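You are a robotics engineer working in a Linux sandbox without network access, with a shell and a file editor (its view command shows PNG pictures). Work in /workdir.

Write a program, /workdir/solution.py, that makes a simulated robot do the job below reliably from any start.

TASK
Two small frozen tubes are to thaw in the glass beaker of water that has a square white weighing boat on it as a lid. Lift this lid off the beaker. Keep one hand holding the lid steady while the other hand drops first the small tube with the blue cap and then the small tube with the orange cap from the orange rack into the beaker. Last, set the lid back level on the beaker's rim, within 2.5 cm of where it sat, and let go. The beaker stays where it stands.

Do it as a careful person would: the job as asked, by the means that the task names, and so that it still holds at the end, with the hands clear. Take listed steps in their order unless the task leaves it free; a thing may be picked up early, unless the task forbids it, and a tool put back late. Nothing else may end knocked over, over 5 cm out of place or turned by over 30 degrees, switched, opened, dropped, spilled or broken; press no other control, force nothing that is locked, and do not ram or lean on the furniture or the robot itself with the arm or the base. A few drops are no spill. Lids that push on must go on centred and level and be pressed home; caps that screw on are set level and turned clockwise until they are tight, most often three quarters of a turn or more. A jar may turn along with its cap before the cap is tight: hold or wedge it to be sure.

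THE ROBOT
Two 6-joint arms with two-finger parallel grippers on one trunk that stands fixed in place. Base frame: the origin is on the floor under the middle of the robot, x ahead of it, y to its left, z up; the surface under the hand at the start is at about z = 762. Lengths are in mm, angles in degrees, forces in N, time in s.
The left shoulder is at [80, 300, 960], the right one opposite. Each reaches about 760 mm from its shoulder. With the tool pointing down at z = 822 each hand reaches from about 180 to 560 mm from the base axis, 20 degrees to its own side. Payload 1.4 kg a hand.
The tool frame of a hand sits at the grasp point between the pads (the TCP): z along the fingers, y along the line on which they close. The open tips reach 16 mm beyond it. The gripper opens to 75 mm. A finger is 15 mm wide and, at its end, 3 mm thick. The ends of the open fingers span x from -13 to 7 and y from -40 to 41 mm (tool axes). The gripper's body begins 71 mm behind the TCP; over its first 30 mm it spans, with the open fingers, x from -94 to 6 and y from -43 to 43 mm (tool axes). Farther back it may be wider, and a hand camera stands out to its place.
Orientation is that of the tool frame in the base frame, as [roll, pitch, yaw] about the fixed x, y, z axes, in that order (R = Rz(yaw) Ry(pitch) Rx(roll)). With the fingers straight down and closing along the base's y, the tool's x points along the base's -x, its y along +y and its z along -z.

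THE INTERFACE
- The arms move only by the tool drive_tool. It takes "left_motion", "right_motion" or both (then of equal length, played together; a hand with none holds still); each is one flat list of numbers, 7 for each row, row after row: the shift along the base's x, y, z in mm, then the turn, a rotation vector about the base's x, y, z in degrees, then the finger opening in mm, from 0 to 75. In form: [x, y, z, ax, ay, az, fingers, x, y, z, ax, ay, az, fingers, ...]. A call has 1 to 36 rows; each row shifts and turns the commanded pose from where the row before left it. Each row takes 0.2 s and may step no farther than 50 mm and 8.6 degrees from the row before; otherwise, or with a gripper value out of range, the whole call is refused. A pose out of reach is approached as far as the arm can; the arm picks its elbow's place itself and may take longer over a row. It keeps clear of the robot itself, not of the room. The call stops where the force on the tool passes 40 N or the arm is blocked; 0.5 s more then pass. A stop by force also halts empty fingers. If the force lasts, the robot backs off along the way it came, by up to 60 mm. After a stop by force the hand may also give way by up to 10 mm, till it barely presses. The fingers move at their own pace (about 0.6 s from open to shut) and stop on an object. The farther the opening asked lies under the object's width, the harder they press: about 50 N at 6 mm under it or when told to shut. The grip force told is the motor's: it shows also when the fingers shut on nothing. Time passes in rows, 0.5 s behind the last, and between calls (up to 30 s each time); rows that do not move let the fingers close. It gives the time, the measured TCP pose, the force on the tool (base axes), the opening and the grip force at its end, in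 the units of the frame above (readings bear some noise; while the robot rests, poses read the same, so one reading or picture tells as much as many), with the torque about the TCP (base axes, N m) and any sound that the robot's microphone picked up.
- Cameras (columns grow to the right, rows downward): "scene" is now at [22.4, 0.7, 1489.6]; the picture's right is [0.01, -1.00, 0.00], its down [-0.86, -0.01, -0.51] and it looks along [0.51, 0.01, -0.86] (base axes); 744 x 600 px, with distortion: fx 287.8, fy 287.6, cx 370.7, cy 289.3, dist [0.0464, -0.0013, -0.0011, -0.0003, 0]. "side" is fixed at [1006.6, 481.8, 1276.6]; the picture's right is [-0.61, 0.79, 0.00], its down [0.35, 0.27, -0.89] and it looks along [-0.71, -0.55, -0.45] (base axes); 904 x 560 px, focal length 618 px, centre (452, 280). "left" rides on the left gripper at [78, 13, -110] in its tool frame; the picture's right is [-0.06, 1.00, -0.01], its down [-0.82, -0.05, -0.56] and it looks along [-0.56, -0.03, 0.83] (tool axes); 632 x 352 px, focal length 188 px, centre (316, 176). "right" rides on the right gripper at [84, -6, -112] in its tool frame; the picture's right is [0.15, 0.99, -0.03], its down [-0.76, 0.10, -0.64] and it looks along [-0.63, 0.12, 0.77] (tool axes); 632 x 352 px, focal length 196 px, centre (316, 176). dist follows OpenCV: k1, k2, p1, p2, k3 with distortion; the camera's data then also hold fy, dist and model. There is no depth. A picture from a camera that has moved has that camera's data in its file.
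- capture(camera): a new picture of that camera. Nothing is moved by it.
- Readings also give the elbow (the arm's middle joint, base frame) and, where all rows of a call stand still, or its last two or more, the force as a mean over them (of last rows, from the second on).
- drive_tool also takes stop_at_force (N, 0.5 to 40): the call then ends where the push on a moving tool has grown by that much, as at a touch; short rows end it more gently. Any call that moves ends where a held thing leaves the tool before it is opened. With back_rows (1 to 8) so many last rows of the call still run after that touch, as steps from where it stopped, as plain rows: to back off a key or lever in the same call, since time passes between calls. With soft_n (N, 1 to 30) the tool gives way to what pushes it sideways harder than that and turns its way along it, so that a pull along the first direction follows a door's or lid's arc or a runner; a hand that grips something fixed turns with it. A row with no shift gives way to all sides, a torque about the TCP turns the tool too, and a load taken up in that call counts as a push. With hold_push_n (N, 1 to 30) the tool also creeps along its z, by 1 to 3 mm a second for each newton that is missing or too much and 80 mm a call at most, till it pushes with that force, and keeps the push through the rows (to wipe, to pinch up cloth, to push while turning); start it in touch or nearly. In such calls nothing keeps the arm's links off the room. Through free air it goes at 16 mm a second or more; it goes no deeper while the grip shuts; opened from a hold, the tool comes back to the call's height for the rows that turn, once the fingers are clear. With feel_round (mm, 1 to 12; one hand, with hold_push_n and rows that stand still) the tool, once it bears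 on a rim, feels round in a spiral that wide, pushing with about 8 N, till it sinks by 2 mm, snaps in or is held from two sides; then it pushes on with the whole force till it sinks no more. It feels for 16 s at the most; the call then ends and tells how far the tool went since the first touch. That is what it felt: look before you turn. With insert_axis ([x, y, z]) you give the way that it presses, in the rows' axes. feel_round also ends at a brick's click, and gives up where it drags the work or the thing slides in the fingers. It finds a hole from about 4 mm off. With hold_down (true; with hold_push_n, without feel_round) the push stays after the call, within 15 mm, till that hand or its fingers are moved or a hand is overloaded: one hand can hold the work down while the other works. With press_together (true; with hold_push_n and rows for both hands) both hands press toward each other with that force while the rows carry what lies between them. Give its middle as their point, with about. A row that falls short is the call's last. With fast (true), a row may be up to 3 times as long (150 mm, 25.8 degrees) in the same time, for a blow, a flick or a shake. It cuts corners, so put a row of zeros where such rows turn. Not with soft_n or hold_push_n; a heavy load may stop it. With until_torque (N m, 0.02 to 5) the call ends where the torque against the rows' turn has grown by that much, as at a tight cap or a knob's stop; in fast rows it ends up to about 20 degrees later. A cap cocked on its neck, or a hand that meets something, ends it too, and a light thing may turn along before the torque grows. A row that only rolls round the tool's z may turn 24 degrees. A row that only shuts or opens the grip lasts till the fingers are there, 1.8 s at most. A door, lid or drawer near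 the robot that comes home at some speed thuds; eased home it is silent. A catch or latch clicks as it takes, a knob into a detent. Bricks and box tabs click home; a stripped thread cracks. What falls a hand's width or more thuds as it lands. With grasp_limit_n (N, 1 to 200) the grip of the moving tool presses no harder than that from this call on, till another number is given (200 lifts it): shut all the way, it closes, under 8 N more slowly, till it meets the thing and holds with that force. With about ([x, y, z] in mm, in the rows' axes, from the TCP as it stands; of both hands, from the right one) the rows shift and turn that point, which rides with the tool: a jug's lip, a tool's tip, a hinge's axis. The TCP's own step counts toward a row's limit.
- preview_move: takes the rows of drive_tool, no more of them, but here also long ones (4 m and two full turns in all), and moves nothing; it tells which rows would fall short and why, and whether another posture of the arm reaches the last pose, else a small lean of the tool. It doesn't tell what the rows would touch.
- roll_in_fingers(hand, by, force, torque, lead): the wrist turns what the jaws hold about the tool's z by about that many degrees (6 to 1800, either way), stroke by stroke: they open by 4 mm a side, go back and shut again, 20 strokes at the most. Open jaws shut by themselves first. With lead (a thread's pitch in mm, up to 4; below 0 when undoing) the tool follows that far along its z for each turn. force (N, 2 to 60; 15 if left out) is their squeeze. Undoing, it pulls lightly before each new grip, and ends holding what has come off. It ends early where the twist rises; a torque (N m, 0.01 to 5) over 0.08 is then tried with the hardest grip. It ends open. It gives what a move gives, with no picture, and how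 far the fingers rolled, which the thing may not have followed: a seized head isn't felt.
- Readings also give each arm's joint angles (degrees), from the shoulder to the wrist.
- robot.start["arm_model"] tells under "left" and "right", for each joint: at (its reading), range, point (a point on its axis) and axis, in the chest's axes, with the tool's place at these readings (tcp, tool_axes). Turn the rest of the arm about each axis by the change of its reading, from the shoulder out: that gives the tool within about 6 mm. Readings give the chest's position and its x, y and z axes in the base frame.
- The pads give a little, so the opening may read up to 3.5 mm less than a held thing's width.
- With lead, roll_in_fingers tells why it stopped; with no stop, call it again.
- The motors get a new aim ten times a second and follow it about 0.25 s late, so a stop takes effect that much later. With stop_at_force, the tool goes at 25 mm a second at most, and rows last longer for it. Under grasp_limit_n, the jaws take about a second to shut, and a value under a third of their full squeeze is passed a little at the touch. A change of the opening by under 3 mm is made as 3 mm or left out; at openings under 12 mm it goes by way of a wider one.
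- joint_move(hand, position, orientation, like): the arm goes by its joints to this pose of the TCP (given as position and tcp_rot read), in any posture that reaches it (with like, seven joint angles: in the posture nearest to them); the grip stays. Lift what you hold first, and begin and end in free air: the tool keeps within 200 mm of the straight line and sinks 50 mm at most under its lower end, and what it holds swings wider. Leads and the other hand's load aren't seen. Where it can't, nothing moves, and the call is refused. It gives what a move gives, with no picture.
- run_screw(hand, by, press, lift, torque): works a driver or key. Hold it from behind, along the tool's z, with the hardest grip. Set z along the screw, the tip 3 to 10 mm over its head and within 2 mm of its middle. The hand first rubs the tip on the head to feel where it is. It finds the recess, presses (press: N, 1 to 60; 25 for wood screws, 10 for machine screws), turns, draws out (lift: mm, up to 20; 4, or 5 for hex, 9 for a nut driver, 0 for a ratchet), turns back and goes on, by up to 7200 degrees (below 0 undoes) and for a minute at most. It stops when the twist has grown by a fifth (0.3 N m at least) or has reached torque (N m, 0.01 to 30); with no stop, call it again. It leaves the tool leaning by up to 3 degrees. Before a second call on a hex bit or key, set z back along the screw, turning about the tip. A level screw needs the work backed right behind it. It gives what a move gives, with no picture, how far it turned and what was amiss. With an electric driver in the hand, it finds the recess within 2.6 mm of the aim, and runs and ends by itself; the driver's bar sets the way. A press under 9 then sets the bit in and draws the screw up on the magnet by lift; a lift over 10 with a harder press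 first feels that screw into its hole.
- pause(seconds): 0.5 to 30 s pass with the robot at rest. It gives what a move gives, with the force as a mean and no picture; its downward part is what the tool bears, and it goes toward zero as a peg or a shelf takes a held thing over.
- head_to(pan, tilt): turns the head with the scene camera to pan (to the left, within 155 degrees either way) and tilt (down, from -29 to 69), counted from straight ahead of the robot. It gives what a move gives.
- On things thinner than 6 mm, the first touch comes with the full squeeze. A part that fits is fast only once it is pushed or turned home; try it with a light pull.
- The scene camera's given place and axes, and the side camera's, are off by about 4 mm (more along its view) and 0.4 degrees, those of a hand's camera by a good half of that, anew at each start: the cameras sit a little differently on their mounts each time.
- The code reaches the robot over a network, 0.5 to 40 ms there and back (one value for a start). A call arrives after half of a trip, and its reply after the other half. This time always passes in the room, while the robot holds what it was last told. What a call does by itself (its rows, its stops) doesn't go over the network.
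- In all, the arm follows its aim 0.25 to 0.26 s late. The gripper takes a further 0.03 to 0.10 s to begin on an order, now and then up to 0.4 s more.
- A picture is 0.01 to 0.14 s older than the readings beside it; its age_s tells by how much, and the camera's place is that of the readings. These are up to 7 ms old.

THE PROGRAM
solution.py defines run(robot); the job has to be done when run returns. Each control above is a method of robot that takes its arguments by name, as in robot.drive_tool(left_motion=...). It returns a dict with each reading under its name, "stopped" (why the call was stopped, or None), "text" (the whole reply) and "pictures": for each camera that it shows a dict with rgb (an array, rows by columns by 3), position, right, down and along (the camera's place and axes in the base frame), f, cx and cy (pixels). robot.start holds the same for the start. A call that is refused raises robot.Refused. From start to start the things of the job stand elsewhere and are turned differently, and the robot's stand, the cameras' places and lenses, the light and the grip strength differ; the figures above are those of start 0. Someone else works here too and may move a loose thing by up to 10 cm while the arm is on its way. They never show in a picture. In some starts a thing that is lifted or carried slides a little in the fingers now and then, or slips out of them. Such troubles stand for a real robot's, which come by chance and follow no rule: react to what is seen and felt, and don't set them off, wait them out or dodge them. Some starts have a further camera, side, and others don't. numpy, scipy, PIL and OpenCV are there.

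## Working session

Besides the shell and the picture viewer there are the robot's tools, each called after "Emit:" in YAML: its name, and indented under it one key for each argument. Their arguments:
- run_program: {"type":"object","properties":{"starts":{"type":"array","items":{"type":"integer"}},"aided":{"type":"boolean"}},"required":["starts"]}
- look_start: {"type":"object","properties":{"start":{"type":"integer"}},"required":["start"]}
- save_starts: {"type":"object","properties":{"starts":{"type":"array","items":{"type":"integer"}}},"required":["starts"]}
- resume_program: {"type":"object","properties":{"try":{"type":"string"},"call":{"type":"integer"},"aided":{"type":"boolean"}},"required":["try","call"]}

Start 0 reads:
t: 0.0
left_position: [397.4, 303.2, 886.2]
left_tcp_rot: [179.6, 0.2, -180.0]
left_wrist_force: [-0.7, 0.5, 0.3]
left_torque: [-0.01, -0.04, 0.01]
left_width: 75.0
left_gripper_force: 0.1
left_joint angles: [-0.3, 26.6, 0.0, 93.2, 60.1, 90.4, -0.3]
left_elbow: [198.0, 301.0, 1196.0]
right_position: [393.3, -303.2, 884.6]
right_tcp_rot: [-179.6, -0.8, 180.0]
right_wrist_force: [-1.3, 0.0, 0.2]
right_torque: [0.01, -0.02, 0.0]
right_width: 75.0
right_gripper_force: 0.1
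right_joint angles: [-0.3, 26.8, 0.0, 93.5, 60.6, 90.4, -0.3]
right_elbow: [199.0, -301.1, 1196.1]
chest position: [-0.0, -0.0, 959.9]
chest axes: [[1.0, 0.0, 0.0], [0.0, 1.0, 0.0], [0.0, 0.0, 1.0]]
head pan, tilt: [0.6, 59.0]
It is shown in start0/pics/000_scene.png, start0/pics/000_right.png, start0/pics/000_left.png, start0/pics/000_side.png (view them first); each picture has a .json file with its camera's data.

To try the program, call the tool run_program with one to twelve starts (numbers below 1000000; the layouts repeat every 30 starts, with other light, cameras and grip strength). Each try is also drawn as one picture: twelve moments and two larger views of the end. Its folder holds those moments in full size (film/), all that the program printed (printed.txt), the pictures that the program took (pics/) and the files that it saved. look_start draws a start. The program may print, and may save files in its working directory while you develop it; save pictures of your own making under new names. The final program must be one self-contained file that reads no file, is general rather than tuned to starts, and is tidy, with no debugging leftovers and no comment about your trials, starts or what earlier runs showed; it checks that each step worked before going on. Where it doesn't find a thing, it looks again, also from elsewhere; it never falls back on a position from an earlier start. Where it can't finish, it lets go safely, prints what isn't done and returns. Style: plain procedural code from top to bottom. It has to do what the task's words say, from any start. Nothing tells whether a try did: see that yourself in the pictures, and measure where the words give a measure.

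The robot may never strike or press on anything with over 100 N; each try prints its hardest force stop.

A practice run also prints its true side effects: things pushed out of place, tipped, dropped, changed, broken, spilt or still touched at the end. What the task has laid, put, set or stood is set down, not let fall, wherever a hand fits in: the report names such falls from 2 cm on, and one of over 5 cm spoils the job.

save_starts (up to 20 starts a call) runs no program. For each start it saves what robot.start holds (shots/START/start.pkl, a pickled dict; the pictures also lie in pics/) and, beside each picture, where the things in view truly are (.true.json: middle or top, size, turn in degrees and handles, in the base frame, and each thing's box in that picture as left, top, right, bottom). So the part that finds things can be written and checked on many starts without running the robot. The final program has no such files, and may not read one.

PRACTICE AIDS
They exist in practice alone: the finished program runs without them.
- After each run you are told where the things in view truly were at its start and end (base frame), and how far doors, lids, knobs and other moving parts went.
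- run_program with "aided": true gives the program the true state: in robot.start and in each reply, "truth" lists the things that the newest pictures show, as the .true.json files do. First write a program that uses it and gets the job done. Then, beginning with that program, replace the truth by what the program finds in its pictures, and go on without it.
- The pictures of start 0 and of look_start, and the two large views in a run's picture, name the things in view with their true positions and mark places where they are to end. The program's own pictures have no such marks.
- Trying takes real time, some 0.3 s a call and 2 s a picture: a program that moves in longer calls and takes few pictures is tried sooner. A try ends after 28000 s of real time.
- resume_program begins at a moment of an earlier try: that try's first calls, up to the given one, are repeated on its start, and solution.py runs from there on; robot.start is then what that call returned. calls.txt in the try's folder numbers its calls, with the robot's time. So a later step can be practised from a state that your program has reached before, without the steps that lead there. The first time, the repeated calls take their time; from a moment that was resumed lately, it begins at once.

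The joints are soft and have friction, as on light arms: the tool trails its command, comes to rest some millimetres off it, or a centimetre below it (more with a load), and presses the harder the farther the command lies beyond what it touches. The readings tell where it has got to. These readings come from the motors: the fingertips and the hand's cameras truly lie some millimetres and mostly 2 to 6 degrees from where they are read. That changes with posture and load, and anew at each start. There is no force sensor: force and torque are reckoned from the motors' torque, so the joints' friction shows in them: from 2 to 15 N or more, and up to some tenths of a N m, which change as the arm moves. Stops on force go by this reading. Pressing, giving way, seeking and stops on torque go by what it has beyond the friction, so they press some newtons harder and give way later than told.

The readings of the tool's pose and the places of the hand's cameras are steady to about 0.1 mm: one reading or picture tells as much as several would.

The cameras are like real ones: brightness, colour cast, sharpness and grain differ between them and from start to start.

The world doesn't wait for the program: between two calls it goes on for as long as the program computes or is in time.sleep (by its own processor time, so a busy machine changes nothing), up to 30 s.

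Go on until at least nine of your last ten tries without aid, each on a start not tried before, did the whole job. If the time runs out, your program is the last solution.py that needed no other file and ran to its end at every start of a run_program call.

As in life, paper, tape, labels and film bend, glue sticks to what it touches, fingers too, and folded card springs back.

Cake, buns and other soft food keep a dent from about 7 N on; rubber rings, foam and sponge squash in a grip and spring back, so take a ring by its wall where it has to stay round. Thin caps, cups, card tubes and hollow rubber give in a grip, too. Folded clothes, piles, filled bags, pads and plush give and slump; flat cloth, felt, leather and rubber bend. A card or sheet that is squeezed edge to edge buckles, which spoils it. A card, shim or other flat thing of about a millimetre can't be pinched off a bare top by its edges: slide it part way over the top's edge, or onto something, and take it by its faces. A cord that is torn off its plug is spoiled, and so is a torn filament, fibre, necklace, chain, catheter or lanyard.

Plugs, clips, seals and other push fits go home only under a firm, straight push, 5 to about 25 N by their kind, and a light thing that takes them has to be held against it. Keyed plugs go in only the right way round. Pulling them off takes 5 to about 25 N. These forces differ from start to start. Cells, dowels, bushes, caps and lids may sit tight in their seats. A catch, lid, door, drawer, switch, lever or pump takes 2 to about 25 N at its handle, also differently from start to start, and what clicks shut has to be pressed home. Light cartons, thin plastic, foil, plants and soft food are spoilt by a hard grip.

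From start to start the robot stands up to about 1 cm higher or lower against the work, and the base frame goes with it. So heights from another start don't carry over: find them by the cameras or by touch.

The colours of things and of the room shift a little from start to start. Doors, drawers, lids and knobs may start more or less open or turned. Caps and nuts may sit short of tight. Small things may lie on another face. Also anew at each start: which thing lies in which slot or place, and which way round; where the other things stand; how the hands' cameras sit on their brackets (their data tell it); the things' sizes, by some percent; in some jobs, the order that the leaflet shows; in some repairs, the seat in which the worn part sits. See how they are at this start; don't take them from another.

```bash
cd /workdir; ls -laR . | head -60; cat start0/pics/*.json; nproc; python3 -V
```

```text
.:
total 16
drwxr-xr-x  4 agent agent 4096 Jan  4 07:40 .
drwxr-xr-x 22 root  root  4096 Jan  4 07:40 ..
drwxr-xr-x  2 agent agent 4096 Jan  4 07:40 pics
drwxr-xr-x  3 agent agent 4096 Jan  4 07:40 start0

./pics:
total 8
drwxr-xr-x 2 agent agent 4096 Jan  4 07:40 .
drwxr-xr-x 4 agent agent 4096 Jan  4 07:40 ..

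./start0:
total 12
drwxr-xr-x 3 agent agent 4096 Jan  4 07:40 .
drwxr-xr-x 4 agent agent 4096 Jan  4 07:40 ..
drwxr-xr-x 2 agent agent 4096 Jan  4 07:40 pics

./start0/pics:
total 2000
drwxr-xr-x 2 agent agent   4096 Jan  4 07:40 .
drwxr-xr-x 3 agent agent   4096 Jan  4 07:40 ..
-rw-r--r-- 1 agent agent    195 Jan  1  1970 000_left.json
-rw-r--r-- 1 agent agent 267498 Jan  1  1970 000_left.png
-rw-r--r-- 1 agent agent    194 Jan  1  1970 000_right.json
-rw-r--r-- 1 agent agent 355432 Jan  1  1970 000_right.png
-rw-r--r-- 1 agent agent    273 Jan  1  1970 000_scene.json
-rw-r--r-- 1 agent agent 674108 Jan  1  1970 000_scene.png
-rw-r--r-- 1 agent agent    196 Jan  1  1970 000_side.json
-rw-r--r-- 1 agent agent 718343 Jan  1  1970 000_side.png
{"position": [318.8, 315.2, 998.9], "right": [0.0582, 0.9982, 0.0134], "down": [0.8225, -0.0555, 0.5661], "along": [0.5658, -0.022, -0.8242], "f": 187.9, "cx": 316.0, "cy": 176.0, "age_s": 0.037}{"position": [310.6, -308.7, 997.8], "right": [-0.1541, 0.9878, 0.0225], "down": [0.7693, 0.1056, 0.6301], "along": [0.62, 0.1143, -0.7762], "f": 195.5, "cx": 316.0, "cy": 176.0, "age_s": 0.035}{"position": [22.4, 0.7, 1489.6], "right": [0.0112, -0.9999, 0.0], "down": [-0.8574, -0.0096, -0.5146], "along": [0.5146, 0.0058, -0.8574], "f": 287.8, "cx": 370.7, "cy": 289.3, "fy": 287.6, "dist": [0.0464, -0.0013, -0.0011, -0.0003, 0], "model": "radial", "age_s": 0.047}{"position": [1006.6, 481.8, 1276.6], "right": [-0.6121, 0.7908, 0.0], "down": [0.353, 0.2732, -0.8949], "along": [-0.7077, -0.5477, -0.4463], "f": 617.7, "cx": 452.0, "cy": 280.0, "age_s": 0.024}2
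Python 3.13.15
```

View /workdir/start0/pics/000_scene.png

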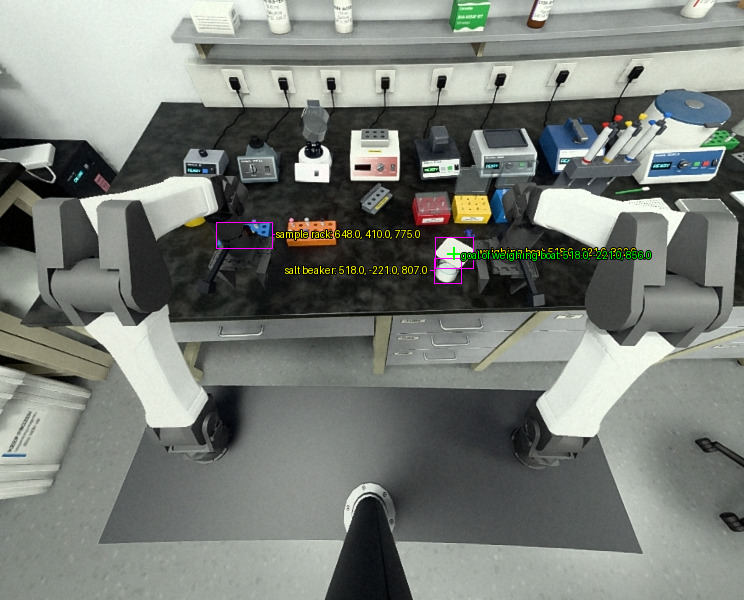

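View /workdir/start0/pics/000_right.png

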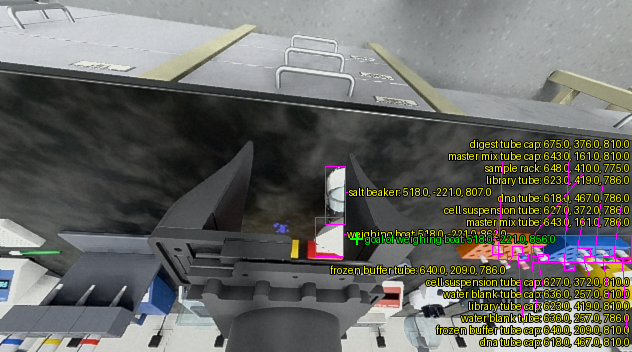

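View /workdir/start0/pics/000_left.png

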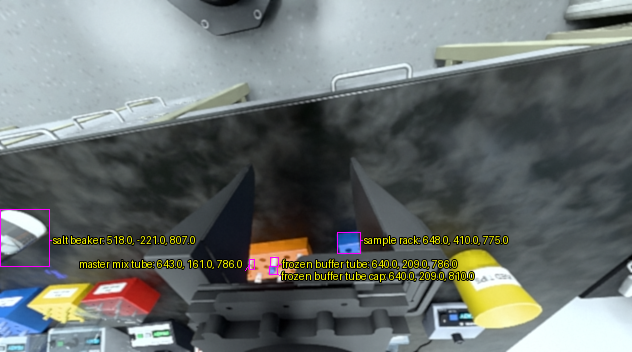

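View /workdir/start0/pics/000_side.png

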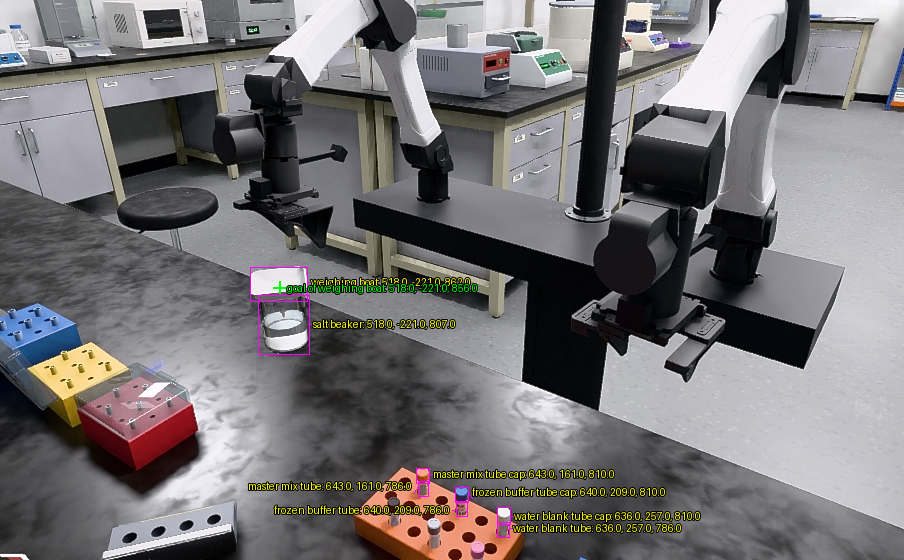

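Emit:
save_starts:
  starts: [0,1,2,3,4,5,6,7,8,9,10,11,12,13,14,15,16,17,18,19]

```text
shots/0: start.pkl, pics/000_scene.true.json, pics/000_right.true.json, pics/000_left.true.json, pics/000_side.true.json
shots/1: start.pkl, pics/000_scene.true.json, pics/000_right.true.json, pics/000_left.true.json, pics/000_side.true.json
shots/2: start.pkl, pics/000_scene.true.json, pics/000_right.true.json, pics/000_left.true.json, pics/000_side.true.json
shots/3: start.pkl, pics/000_scene.true.json, pics/000_right.true.json, pics/000_left.true.json, pics/000_side.true.json
shots/4: start.pkl, pics/000_scene.true.json, pics/000_right.true.json, pics/000_left.true.json, pics/000_side.true.json
shots/5: start.pkl, pics/000_scene.true.json, pics/000_right.true.json, pics/000_left.true.json, pics/000_side.true.json
shots/6: start.pkl, pics/000_scene.true.json, pics/000_right.true.json, pics/000_left.true.json, pics/000_side.true.json
shots/7: start.pkl, pics/000_scene.true.json, pics/000_right.true.json, pics/000_left.true.json, pics/000_side.true.json
shots/8: start.pkl, pics/000_scene.true.json, pics/000_right.true.json, pics/000_left.true.json, pics/000_side.true.json
shots/9: start.pkl, pics/000_scene.true.json, pics/000_right.true.json, pics/000_left.true.json, pics/000_side.true.json
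shots/10: start.pkl, pics/000_scene.true.json, pics/000_right.true.json, pics/000_left.true.json, pics/000_side.true.json
shots/11: start.pkl, pics/000_scene.true.json, pics/000_right.true.json, pics/000_left.true.json, pics/000_side.true.json
shots/12: start.pkl, pics/000_scene.true.json, pics/000_right.true.json, pics/000_left.true.json, pics/000_side.true.json
shots/13: start.pkl, pics/000_scene.true.json, pics/000_right.true.json, pics/000_left.true.json, pics/000_side.true.json
shots/14: start.pkl, pics/000_scene.true.json, pics/000_right.true.json, pics/000_left.true.json, pics/000_side.true.json
shots/15: start.pkl, pics/000_scene.true.json, pics/000_right.true.json, pics/000_left.true.json, pics/000_side.true.json
shots/16: start.pkl, pics/000_scene.true.json, pics/000_right.true.json, pics/000_left.true.json, pics/000_side.true.json
shots/17: start.pkl, pics/000_scene.true.json, pics/000_right.true.json, pics/000_left.true.json, pics/000_side.true.json
shots/18: start.pkl, pics/000_scene.true.json, pics/000_right.true.json, pics/000_left.true.json, pics/000_side.true.json
shots/19: start.pkl, pics/000_scene.true.json, pics/000_right.true.json, pics/000_left.true.json, pics/000_side.true.json
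```

```bash
cd /workdir; ls -R shots/0 shots/1; cat shots/0/pics/000_side.true.json; echo; cat shots/0/pics/000_right.true.json; python3 -c "
import pickle
d=pickle.load(open('shots/0/start.pkl','rb'))
for k,v in d.items():
    if k=='pictures':
        for c,p in v.items(): print(c,{a:(b if a!='rgb' else b.shape) for a,b in p.items()})
    else: print(k,repr(v))
"; pip list 2>/dev/null
```

```text
shots/0:
pics
start.pkl

shots/0/pics:
000_left.json
000_left.png
000_left.true.json
000_right.json
000_right.png
000_right.true.json
000_scene.json
000_scene.png
000_scene.true.json
000_side.json
000_side.png
000_side.true.json

shots/1:
pics
start.pkl

shots/1/pics:
000_left.json
000_left.png
000_left.true.json
000_right.json
000_right.png
000_right.true.json
000_scene.json
000_scene.png
000_scene.true.json
000_side.json
000_side.png
000_side.true.json
{"time_s": 0.0, "things": [{"name": "weighing boat", "centre": [518.0, -221.0, 862.0], "size": [80.0, 80.0, 20.0], "yaw": 52.0, "tilt": 0, "foot_top_z": [852.0, 872.0], "box": [250, 267, 307, 301]}, {"name": "frozen buffer tube", "centre": [640.0, 209.0, 786.0], "size": [11.0, 11.0, 40.0], "yaw": 75.0, "tilt": 0, "foot_top_z": [766.0, 805.0], "box": [456, 501, 467, 516]}, {"name": "salt beaker", "centre": [518.0, -221.0, 807.0], "size": [68.0, 68.0, 90.0], "yaw": 52.0, "tilt": 0, "foot_top_z": [762.0, 852.0], "box": [258, 295, 309, 354]}, {"name": "master mix tube", "centre": [643.0, 161.0, 786.0], "size": [11.0, 11.0, 40.0], "yaw": -96.0, "tilt": 0, "foot_top_z": [766.0, 805.0], "box": [418, 481, 428, 496]}, {"name": "cell suspension tube cap", "centre": [627.0, 372.0, 810.0], "size": [13.0, 12.0, 9.0], "yaw": -71.0, "tilt": 0, "foot_top_z": [806.0, 815.0]}, {"name": "water blank tube cap", "centre": [636.0, 257.0, 810.0],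 "size": [13.0, 12.0, 9.0], "yaw": -111.0, "tilt": 0, "foot_top_z": [806.0, 815.0], "box": [497, 507, 510, 524]}, {"name": "cell suspension tube", "centre": [627.0, 372.0, 786.0], "size": [11.0, 11.0, 40.0], "yaw": -71.0, "tilt": 0, "foot_top_z": [766.0, 805.0]}, {"name": "library tube cap", "centre": [623.0, 419.0, 810.0], "size": [13.0, 12.0, 9.0], "yaw": -65.0, "tilt": 0, "foot_top_z": [806.0, 815.0]}, {"name": "water blank tube", "centre": [636.0, 257.0, 786.0], "size": [11.0, 11.0, 40.0], "yaw": -111.0, "tilt": 0, "foot_top_z": [766.0, 805.0], "box": [497, 522, 509, 537]}, {"name": "frozen buffer tube cap", "centre": [640.0, 209.0, 810.0], "size": [13.0, 12.0, 9.0], "yaw": 75.0, "tilt": 0, "foot_top_z": [806.0, 815.0], "box": [455, 487, 468, 502]}, {"name": "library tube", "centre": [623.0, 419.0, 786.0], "size": [11.0, 11.0, 40.0], "yaw": -65.0, "tilt": 0, "foot_top_z": [766.0, 805.0]}, {"name": "dna tube cap", "centre": [618.0, 467.0, 810.0], "size": [13.0, 12.0, 9.0], "yaw": -109.0, "tilt": 0, "foot_top_z": [806.0, 815.0]}, {"name": "dna tube", "centre": [618.0, 467.0, 786.0], "size": [11.0, 11.0, 40.0], "yaw": -109.0, "tilt": 0, "foot_top_z": [766.0, 805.0]}, {"name": "sample rack", "centre": [648.0, 410.0, 775.0], "size": [152.0, 80.0, 26.0], "yaw": -84.0, "tilt": 0, "foot_top_z": [762.0, 788.0]}, {"name": "master mix tube cap", "centre": [643.0, 161.0, 810.0], "size": [13.0, 12.0, 9.0], "yaw": -96.0, "tilt": 0, "foot_top_z": [806.0, 815.0], "box": [416, 468, 429, 483]}, {"name": "digest tube cap", "centre": [675.0, 376.0, 810.0], "size": [13.0, 12.0, 9.0], "yaw": -107.0, "tilt": 0, "foot_top_z": [806.0, 815.0]}]}
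{"time_s": 0.0, "things": [{"name": "weighing boat", "centre": [518.0, -221.0, 862.0], "size": [80.0, 80.0, 20.0], "yaw": 52.0, "tilt": 0, "foot_top_z": [852.0, 872.0], "box": [315, 217, 343, 256]}, {"name": "frozen buffer tube", "centre": [640.0, 209.0, 786.0], "size": [11.0, 11.0, 40.0], "yaw": 75.0, "tilt": 0, "foot_top_z": [766.0, 805.0], "box": [512, 246, 522, 255]}, {"name": "salt beaker", "centre": [518.0, -221.0, 807.0], "size": [68.0, 68.0, 90.0], "yaw": 52.0, "tilt": 0, "foot_top_z": [762.0, 852.0], "box": [325, 166, 345, 224]}, {"name": "master mix tube", "centre": [643.0, 161.0, 786.0], "size": [11.0, 11.0, 40.0], "yaw": -96.0, "tilt": 0, "foot_top_z": [766.0, 805.0], "box": [492, 245, 503, 254]}, {"name": "cell suspension tube cap", "centre": [627.0, 372.0, 810.0], "size": [13.0, 12.0, 9.0], "yaw": -71.0, "tilt": 0, "foot_top_z": [806.0, 815.0], "box": [584, 256, 595, 262]}, {"name": "water blank tube cap", "centre": [636.0, 257.0, 810.0], "size": [13.0, 12.0, 9.0], "yaw": -111.0, "tilt": 0, "foot_top_z": [806.0, 815.0], "box": [538, 254, 548, 261]}, {"name": "cell suspension tube", "centre": [627.0, 372.0, 786.0], "size": [11.0, 11.0, 40.0], "yaw": -71.0, "tilt": 0, "foot_top_z": [766.0, 805.0], "box": [577, 248, 590, 257]}, {"name": "library tube cap", "centre": [623.0, 419.0, 810.0], "size": [13.0, 12.0, 9.0], "yaw": -65.0, "tilt": 0, "foot_top_z": [806.0, 815.0], "box": [603, 256, 615, 262]}, {"name": "water blank tube", "centre": [636.0, 257.0, 786.0], "size": [11.0, 11.0, 40.0], "yaw": -111.0, "tilt": 0, "foot_top_z": [766.0, 805.0], "box": [531, 246, 543, 256]}, {"name": "frozen buffer tube cap", "centre": [640.0, 209.0, 810.0], "size": [13.0, 12.0, 9.0], "yaw": 75.0, "tilt": 0, "foot_top_z": [806.0, 815.0], "box": [518, 253, 528, 260]}, {"name": "library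 tube", "centre": [623.0, 419.0, 786.0], "size": [11.0, 11.0, 40.0], "yaw": -65.0, "tilt": 0, "foot_top_z": [766.0, 805.0], "box": [595, 249, 609, 257]}, {"name": "dna tube cap", "centre": [618.0, 467.0, 810.0], "size": [13.0, 12.0, 9.0], "yaw": -109.0, "tilt": 0, "foot_top_z": [806.0, 815.0], "box": [622, 257, 632, 263]}, {"name": "dna tube", "centre": [618.0, 467.0, 786.0], "size": [11.0, 11.0, 40.0], "yaw": -109.0, "tilt": 0, "foot_top_z": [766.0, 805.0], "box": [614, 249, 629, 258]}, {"name": "sample rack", "centre": [648.0, 410.0, 775.0], "size": [152.0, 80.0, 26.0], "yaw": -84.0, "tilt": 0, "foot_top_z": [762.0, 788.0], "box": [533, 235, 631, 262]}, {"name": "master mix tube cap", "centre": [643.0, 161.0, 810.0], "size": [13.0, 12.0, 9.0], "yaw": -96.0, "tilt": 0, "foot_top_z": [806.0, 815.0], "box": [498, 253, 507, 259]}, {"name": "digest tube cap", "centre": [675.0, 376.0, 810.0], "size": [13.0, 12.0, 9.0], "yaw": -107.0, "tilt": 0, "foot_top_z": [806.0, 815.0], "box": [564, 265, 574, 270]}]}stopped None
text 't: 0.0\nleft_position: [397.4, 303.2, 886.2]\nleft_tcp_rot: [179.6, 0.2, -180.0]\nleft_wrist_force: [-0.7, 0.5, 0.3]\nleft_torque: [-0.01, -0.04, 0.01]\nleft_width: 75.0\nleft_gripper_force: 0.1\nleft_joint angles: [-0.3, 26.6, 0.0, 93.2, 60.1, 90.4, -0.3]\nleft_elbow: [198.0, 301.0, 1196.0]\nright_position: [393.3, -303.2, 884.6]\nright_tcp_rot: [-179.6, -0.8, 180.0]\nright_wrist_force: [-1.3, 0.0, 0.2]\nright_torque: [0.01, -0.02, 0.0]\nright_width: 75.0\nright_gripper_force: 0.1\nright_joint angles: [-0.3, 26.8, 0.0, 93.5, 60.6, 90.4, -0.3]\nright_elbow: [199.0, -301.1, 1196.1]\nchest position: [-0.0, -0.0, 959.9]\nchest axes: [[1.0, 0.0, 0.0], [0.0, 1.0, 0.0], [0.0, 0.0, 1.0]]\nhead pan, tilt: [0.6, 59.0]'
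t 0.0
left_position [397.4, 303.2, 886.2]
left_tcp_rot [179.6, 0.2, -180.0]
left_wrist_force [-0.7, 0.5, 0.3]
left_torque [-0.01, -0.04, 0.01]
left_width 75.0
left_gripper_force 0.1
left_joint angles [-0.3, 26.6, 0.0, 93.2, 60.1, 90.4, -0.3]
left_elbow [198.0, 301.0, 1196.0]
right_position [393.3, -303.2, 884.6]
right_tcp_rot [-179.6, -0.8, 180.0]
right_wrist_force [-1.3, 0.0, 0.2]
right_torque [0.01, -0.02, 0.0]
right_width 75.0
right_gripper_force 0.1
right_joint angles [-0.3, 26.8, 0.0, 93.5, 60.6, 90.4, -0.3]
right_elbow [199.0, -301.1, 1196.1]
chest position [-0.0, -0.0, 959.9]
chest axes [[1.0, 0.0, 0.0], [0.0, 1.0, 0.0], [0.0, 0.0, 1.0]]
head pan, tilt [0.6, 59.0]
scene {'position': array([2.2400e+01, 7.0000e-01, 1.4896e+03]), 'right': array([ 0.0112, -0.9999,  0.    ]), 'down': array([-0.8574, -0.0096, -0.5146]), 'along': array([ 0.5146,  0.0058, -0.8574]), 'f': 287.8, 'cx': 370.7, 'cy': 289.3, 'fy': 287.6, 'dist': array([ 0.0464, -0.0013, -0.0011, -0.0003,  0.    ]), 'model': 'radial', 'age_s': 0.047, 'rgb': (600, 744, 3)}
right {'position': array([ 310.6, -308.7,  997.8]), 'right': array([-0.1541,  0.9878,  0.0225]), 'down': array([0.7693, 0.1056, 0.6301]), 'along': array([ 0.62  ,  0.1143, -0.7762]), 'f': 195.5, 'cx': 316.0, 'cy': 176.0, 'age_s': 0.035, 'rgb': (352, 632, 3)}
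left {'position': array([318.8, 315.2, 998.9]), 'right': array([0.0582, 0.9982, 0.0134]), 'down': array([ 0.8225, -0.0555,  0.5661]), 'along': array([ 0.5658, -0.022 , -0.8242]), 'f': 187.9, 'cx': 316.0, 'cy': 176.0, 'age_s': 0.037, 'rgb': (352, 632, 3)}
side {'position': array([1006.6,  481.8, 1276.6]), 'right': array([-0.6121,  0.7908,  0.    ]), 'down': array([ 0.353 ,  0.2732, -0.8949]), 'along': array([-0.7077, -0.5477, -0.4463]), 'f': 617.7, 'cx': 452.0, 'cy': 280.0, 'age_s': 0.024, 'rgb': (560, 904, 3)}
arm_model {'left': {'at': [-0.31, 26.58, 0.0, 93.15, 60.09, 90.36, -0.3], 'range': [[-148.0, 173.0], [-88.0, 118.0], [0.0, 0.0], [2.0, 175.0], [-88.0, 88.0], [2.0, 178.0], [-118.0, 118.0]], 'point': [[60.0, 300.0, -40.9], [80.0, 300.1, 0.0], [80.0, 300.1, 0.0], [198.1, 300.7, 236.1], [440.6, 302.0, 166.7], [480.3, 302.3, 92.8], [441.0, 302.3, 57.4]], 'axis': [[0.0, 0.0, -1.0], [-0.0054, 1.0, 0.0], [0.0, 0.0, 0.0], [-0.0054, 1.0, 0.0], [-0.0054, 1.0, 0.0], [1.0, 0.0054, 0.0031], [-0.0031, -0.0064, 1.0]], 'slides': [False, False, False, False, False, False, False], 'tcp': [397.4, 303.1, -73.7], 'tool_axes': [[-1.0, -0.0001, -0.0031], [-0.0001, 1.0, 0.0064], [0.0031, 0.0064, -1.0]]}, 'right': {'at': [-0.28, 26.77, 0.0, 93.45, 60.62, 90.43, -0.33], 'range': [[-148.0, 173.0], [-88.0, 118.0], [0.0, 0.0], [2.0, 175.0], [-88.0, 88.0], [2.0, 178.0], [-118.0, 118.0]], 'point': [[60.0, -300.0, -40.9], [80.0, -300.1, 0.0], [80.0, -300.1, 0.0], [198.9, -300.6, 235.7], [440.8, -301.8, 164.2], [479.2, -302.0, 89.6], [439.2, -302.1, 54.9]], 'axis': [[0.0, 0.0, 1.0], [0.0048, 1.0, 0.0], [0.0, 0.0, 0.0], [0.0048, 1.0, 0.0], [0.0048, 1.0, 0.0], [-0.9999, 0.0048, 0.0148], [-0.0148, -0.0074, -0.9999]], 'slides': [False, False, False, False, False, False, False], 'tcp': [393.3, -303.1,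 -75.4], 'tool_axes': [[-0.9999, -0.0009, 0.0148], [-0.001, 1.0, -0.0074], [-0.0148, -0.0074, -0.9999]]}}
```

```bash
cd /workdir; cat > lib_dev.py <<'E'
import json,glob,pickle,numpy as np,os
def truth(s):
    T={}
    for f in glob.glob(f'shots/{s}/pics/*.true.json'):
        for t in json.load(open(f))['things']: T[t['name']]=t
    return T
def start(s): return pickle.load(open(f'shots/{s}/start.pkl','rb'))
E
python3 -c "
from lib_dev import *
for s in range(20):
    T=truth(s); d=start(s)
    print('---',s,list(d['pictures']), d['left_position'],d['right_position'],d['head pan, tilt'],d['pictures']['scene']['position'],d['pictures']['scene']['f'],d['pictures']['left']['f'],d['pictures']['right']['f'])
    for n in sorted(T):
        if n.endswith('tube'): continue
        t=T[n]; print('   ',n,t['centre'],t['size'],t['yaw'],t['foot_top_z'])
" | head -230; python3 -c "import cv2,scipy,numpy;print(cv2.__version__,scipy.__version__,numpy.__version__)"; python3 -c "import matplotlib"; python3 -c "import torch"; python3 -c "import sklearn"
```

```text
--- 0 ['scene', 'right', 'left', 'side'] [397.4, 303.2, 886.2] [393.3, -303.2, 884.6] [0.6, 59.0] [2.2400e+01 7.0000e-01 1.4896e+03] 287.8 187.9 195.5
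    cell suspension tube cap [627.0, 372.0, 810.0] [13.0, 12.0, 9.0] -71.0 [806.0, 815.0]
    digest tube cap [675.0, 376.0, 810.0] [13.0, 12.0, 9.0] -107.0 [806.0, 815.0]
    dna tube cap [618.0, 467.0, 810.0] [13.0, 12.0, 9.0] -109.0 [806.0, 815.0]
    frozen buffer tube cap [640.0, 209.0, 810.0] [13.0, 12.0, 9.0] 75.0 [806.0, 815.0]
    library tube cap [623.0, 419.0, 810.0] [13.0, 12.0, 9.0] -65.0 [806.0, 815.0]
    master mix tube cap [643.0, 161.0, 810.0] [13.0, 12.0, 9.0] -96.0 [806.0, 815.0]
    salt beaker [518.0, -221.0, 807.0] [68.0, 68.0, 90.0] 52.0 [762.0, 852.0]
    sample rack [648.0, 410.0, 775.0] [152.0, 80.0, 26.0] -84.0 [762.0, 788.0]
    water blank tube cap [636.0, 257.0, 810.0] [13.0, 12.0, 9.0] -111.0 [806.0, 815.0]
    weighing boat [518.0, -221.0, 862.0] [80.0, 80.0, 20.0] 52.0 [852.0, 872.0]
--- 1 ['scene', 'right', 'left', 'side'] [398.0, 300.2, 885.6] [396.4, -302.6, 884.4] [-9.6, 56.3] [  24.4  -11.9 1492.9] 371.4 201.8 210.9
    bead tube cap [376.0, 358.0, 803.0] [13.0, 12.0, 9.0] -54.0 [798.0, 807.0]
    cell suspension tube cap [415.0, 258.0, 803.0] [13.0, 12.0, 9.0] -30.0 [798.0, 807.0]
    digest tube cap [447.0, 293.0, 803.0] [13.0, 12.0, 9.0] -66.0 [798.0, 807.0]
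    dna tube cap [344.0, 323.0, 803.0] [13.0, 12.0, 9.0] -68.0 [798.0, 807.0]
    fresh tube cap [412.0, 326.0, 803.0] [13.0, 12.0, 9.0] -60.0 [798.0, 807.0]
    library tube cap [379.0, 290.0, 803.0] [13.0, 12.0, 9.0] -24.0 [798.0, 807.0]
    salt beaker [551.0, -101.0, 800.0] [68.0, 68.0, 90.0] 128.0 [755.0, 845.0]
    sample rack [404.0, 300.0, 768.0] [152.0, 80.0, 26.0] -43.0 [755.0, 781.0]
    weighing boat [551.0, -101.0, 855.0] [80.0, 80.0, 20.0] 128.0 [845.0, 865.0]
--- 2 ['scene', 'right', 'left', 'side'] [396.0, 303.4, 885.9] [398.5, -303.0, 884.5] [7.0, 51.8] [  29.5    9.3 1498.7] 336.5 206.8 205.6
    cell suspension tube cap [620.0, 351.0, 808.0] [13.0, 12.0, 9.0] -78.0 [803.0, 812.0]
    frozen buffer tube cap [612.0, 179.0, 808.0] [13.0, 12.0, 9.0] 7.0 [803.0, 812.0]
    large pipette tip [611.0, -458.0, 798.0] [9.0, 9.0, 69.0] -4.0 [763.0, 832.0]
    medium pipette tip [639.0, -397.0, 787.0] [7.0, 7.0, 48.0] -4.0 [763.0, 810.0]
    medium tip box [643.0, -361.0, 782.0] [108.0, 84.0, 44.0] -97.0 [760.0, 804.0]
    salt beaker [488.0, -144.0, 805.0] [68.0, 68.0, 90.0] -133.0 [760.0, 850.0]
    small pipette tip [621.0, -203.0, 786.0] [6.0, 6.0, 46.0] -37.0 [763.0, 808.0]
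    water blank tube cap [624.0, 225.0, 808.0] [13.0, 12.0, 9.0] -129.0 [803.0, 812.0]
    weighing boat [488.0, -144.0, 860.0] [80.0, 80.0, 20.0] -133.0 [850.0, 870.0]
--- 3 ['scene', 'right', 'left', 'side'] [397.6, 302.7, 885.6] [398.9, -302.7, 884.5] [-17.2, 42.8] [  34.2  -24.8 1511.4] 319.8 182.9 167.0
    cell suspension tube cap [622.0, 198.0, 814.0] [13.0, 12.0, 9.0] -99.0 [809.0, 818.0]
    digest tube cap [666.0, 179.0, 814.0] [13.0, 12.0, 9.0] -135.0 [809.0, 818.0]
    dna tube cap [658.0, 286.0, 814.0] [13.0, 12.0, 9.0] -137.0 [809.0, 818.0]
    fresh tube cap [685.0, 224.0, 814.0] [13.0, 12.0, 9.0] -129.0 [809.0, 818.0]
    library tube cap [640.0, 242.0, 814.0] [13.0, 12.0, 9.0] -93.0 [809.0, 818.0]
    salt beaker [598.0, -131.0, 811.0] [68.0, 68.0, 90.0] 178.0 [766.0, 856.0]
    sample rack [658.0, 222.0, 779.0] [152.0, 80.0, 26.0] -112.0 [766.0, 792.0]
    small pipette tip [670.0, -377.0, 791.0] [6.0, 6.0, 46.0] 14.0 [769.0, 814.0]
    used tip pot [656.0, 387.0, 816.0] [100.0, 100.0, 100.0] -84.0 [766.0, 866.0]
    weighing boat [598.0, -131.0, 866.0] [80.0, 80.0, 20.0] 178.0 [856.0, 876.0]
--- 4 ['scene', 'right', 'left', 'side'] [393.0, 302.9, 887.5] [399.3, -299.8, 884.1] [-19.2, 53.3] [  24.4  -24.5 1496.7] 359.8 211.2 190.9
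    bead tube cap [618.0, 357.0, 812.0] [13.0, 12.0, 9.0] -103.0 [808.0, 817.0]
    cell suspension tube cap [567.0, 263.0, 812.0] [13.0, 12.0, 9.0] -79.0 [808.0, 817.0]
    digest tube cap [614.0, 262.0, 812.0] [13.0, 12.0, 9.0] -115.0 [808.0, 817.0]
    dna tube cap [570.0, 359.0, 812.0] [13.0, 12.0, 9.0] -117.0 [808.0, 817.0]
    fresh tube cap [616.0, 310.0, 812.0] [13.0, 12.0, 9.0] -109.0 [808.0, 817.0]
    library tube cap [568.0, 311.0, 812.0] [13.0, 12.0, 9.0] -73.0 [808.0, 817.0]
    salt beaker [522.0, -160.0, 809.0] [68.0, 68.0, 90.0] -145.0 [764.0, 854.0]
    sample rack [592.0, 298.0, 777.0] [152.0, 80.0, 26.0] -92.0 [764.0, 790.0]
4.12.0 1.16.1 2.3.5Traceback (most recent call last):
  File "<string>", line 8, in <module>
    t=T[n]; print('   ',n,t['centre'],t['size'],t['yaw'],t['foot_top_z'])
                                      ~^^^^^^^^
KeyError: 'size'
Traceback (most recent call last):
  File "<string>", line 1, in <module>
    import matplotlib
ModuleNotFoundError: No module named 'matplotlib'
Traceback (most recent call last):
  File "<string>", line 1, in <module>
    import torch
ModuleNotFoundError: No module named 'torch'
Traceback (most recent call last):
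  File "<string>", line 1, in <module>
    import sklearn
ModuleNotFoundError: No module named 'sklearn'
```

```bash
cd /workdir; mkdir -p v; python3 -c "
from lib_dev import *
import cv2
for k in range(4):
    ims=[]
    for s in range(k*6,min(20,k*6+6)):
        im=start(s)['pictures']['scene']['rgb'][130:340,150:600]
        im=cv2.resize(im,None,fx=2,fy=2,interpolation=cv2.INTER_CUBIC)
        cv2.putText(im,str(s),(5,25),0,1,(255,255,0),2)
        ims.append(im)
    while len(ims)<6: ims.append(ims[0]*0)
    cv2.imwrite(f'v/m{k}.png',np.vstack([np.hstack(ims[i:i+2]) for i in (0,2,4)])[...,::-1])
"
```

```text
(no output)
```

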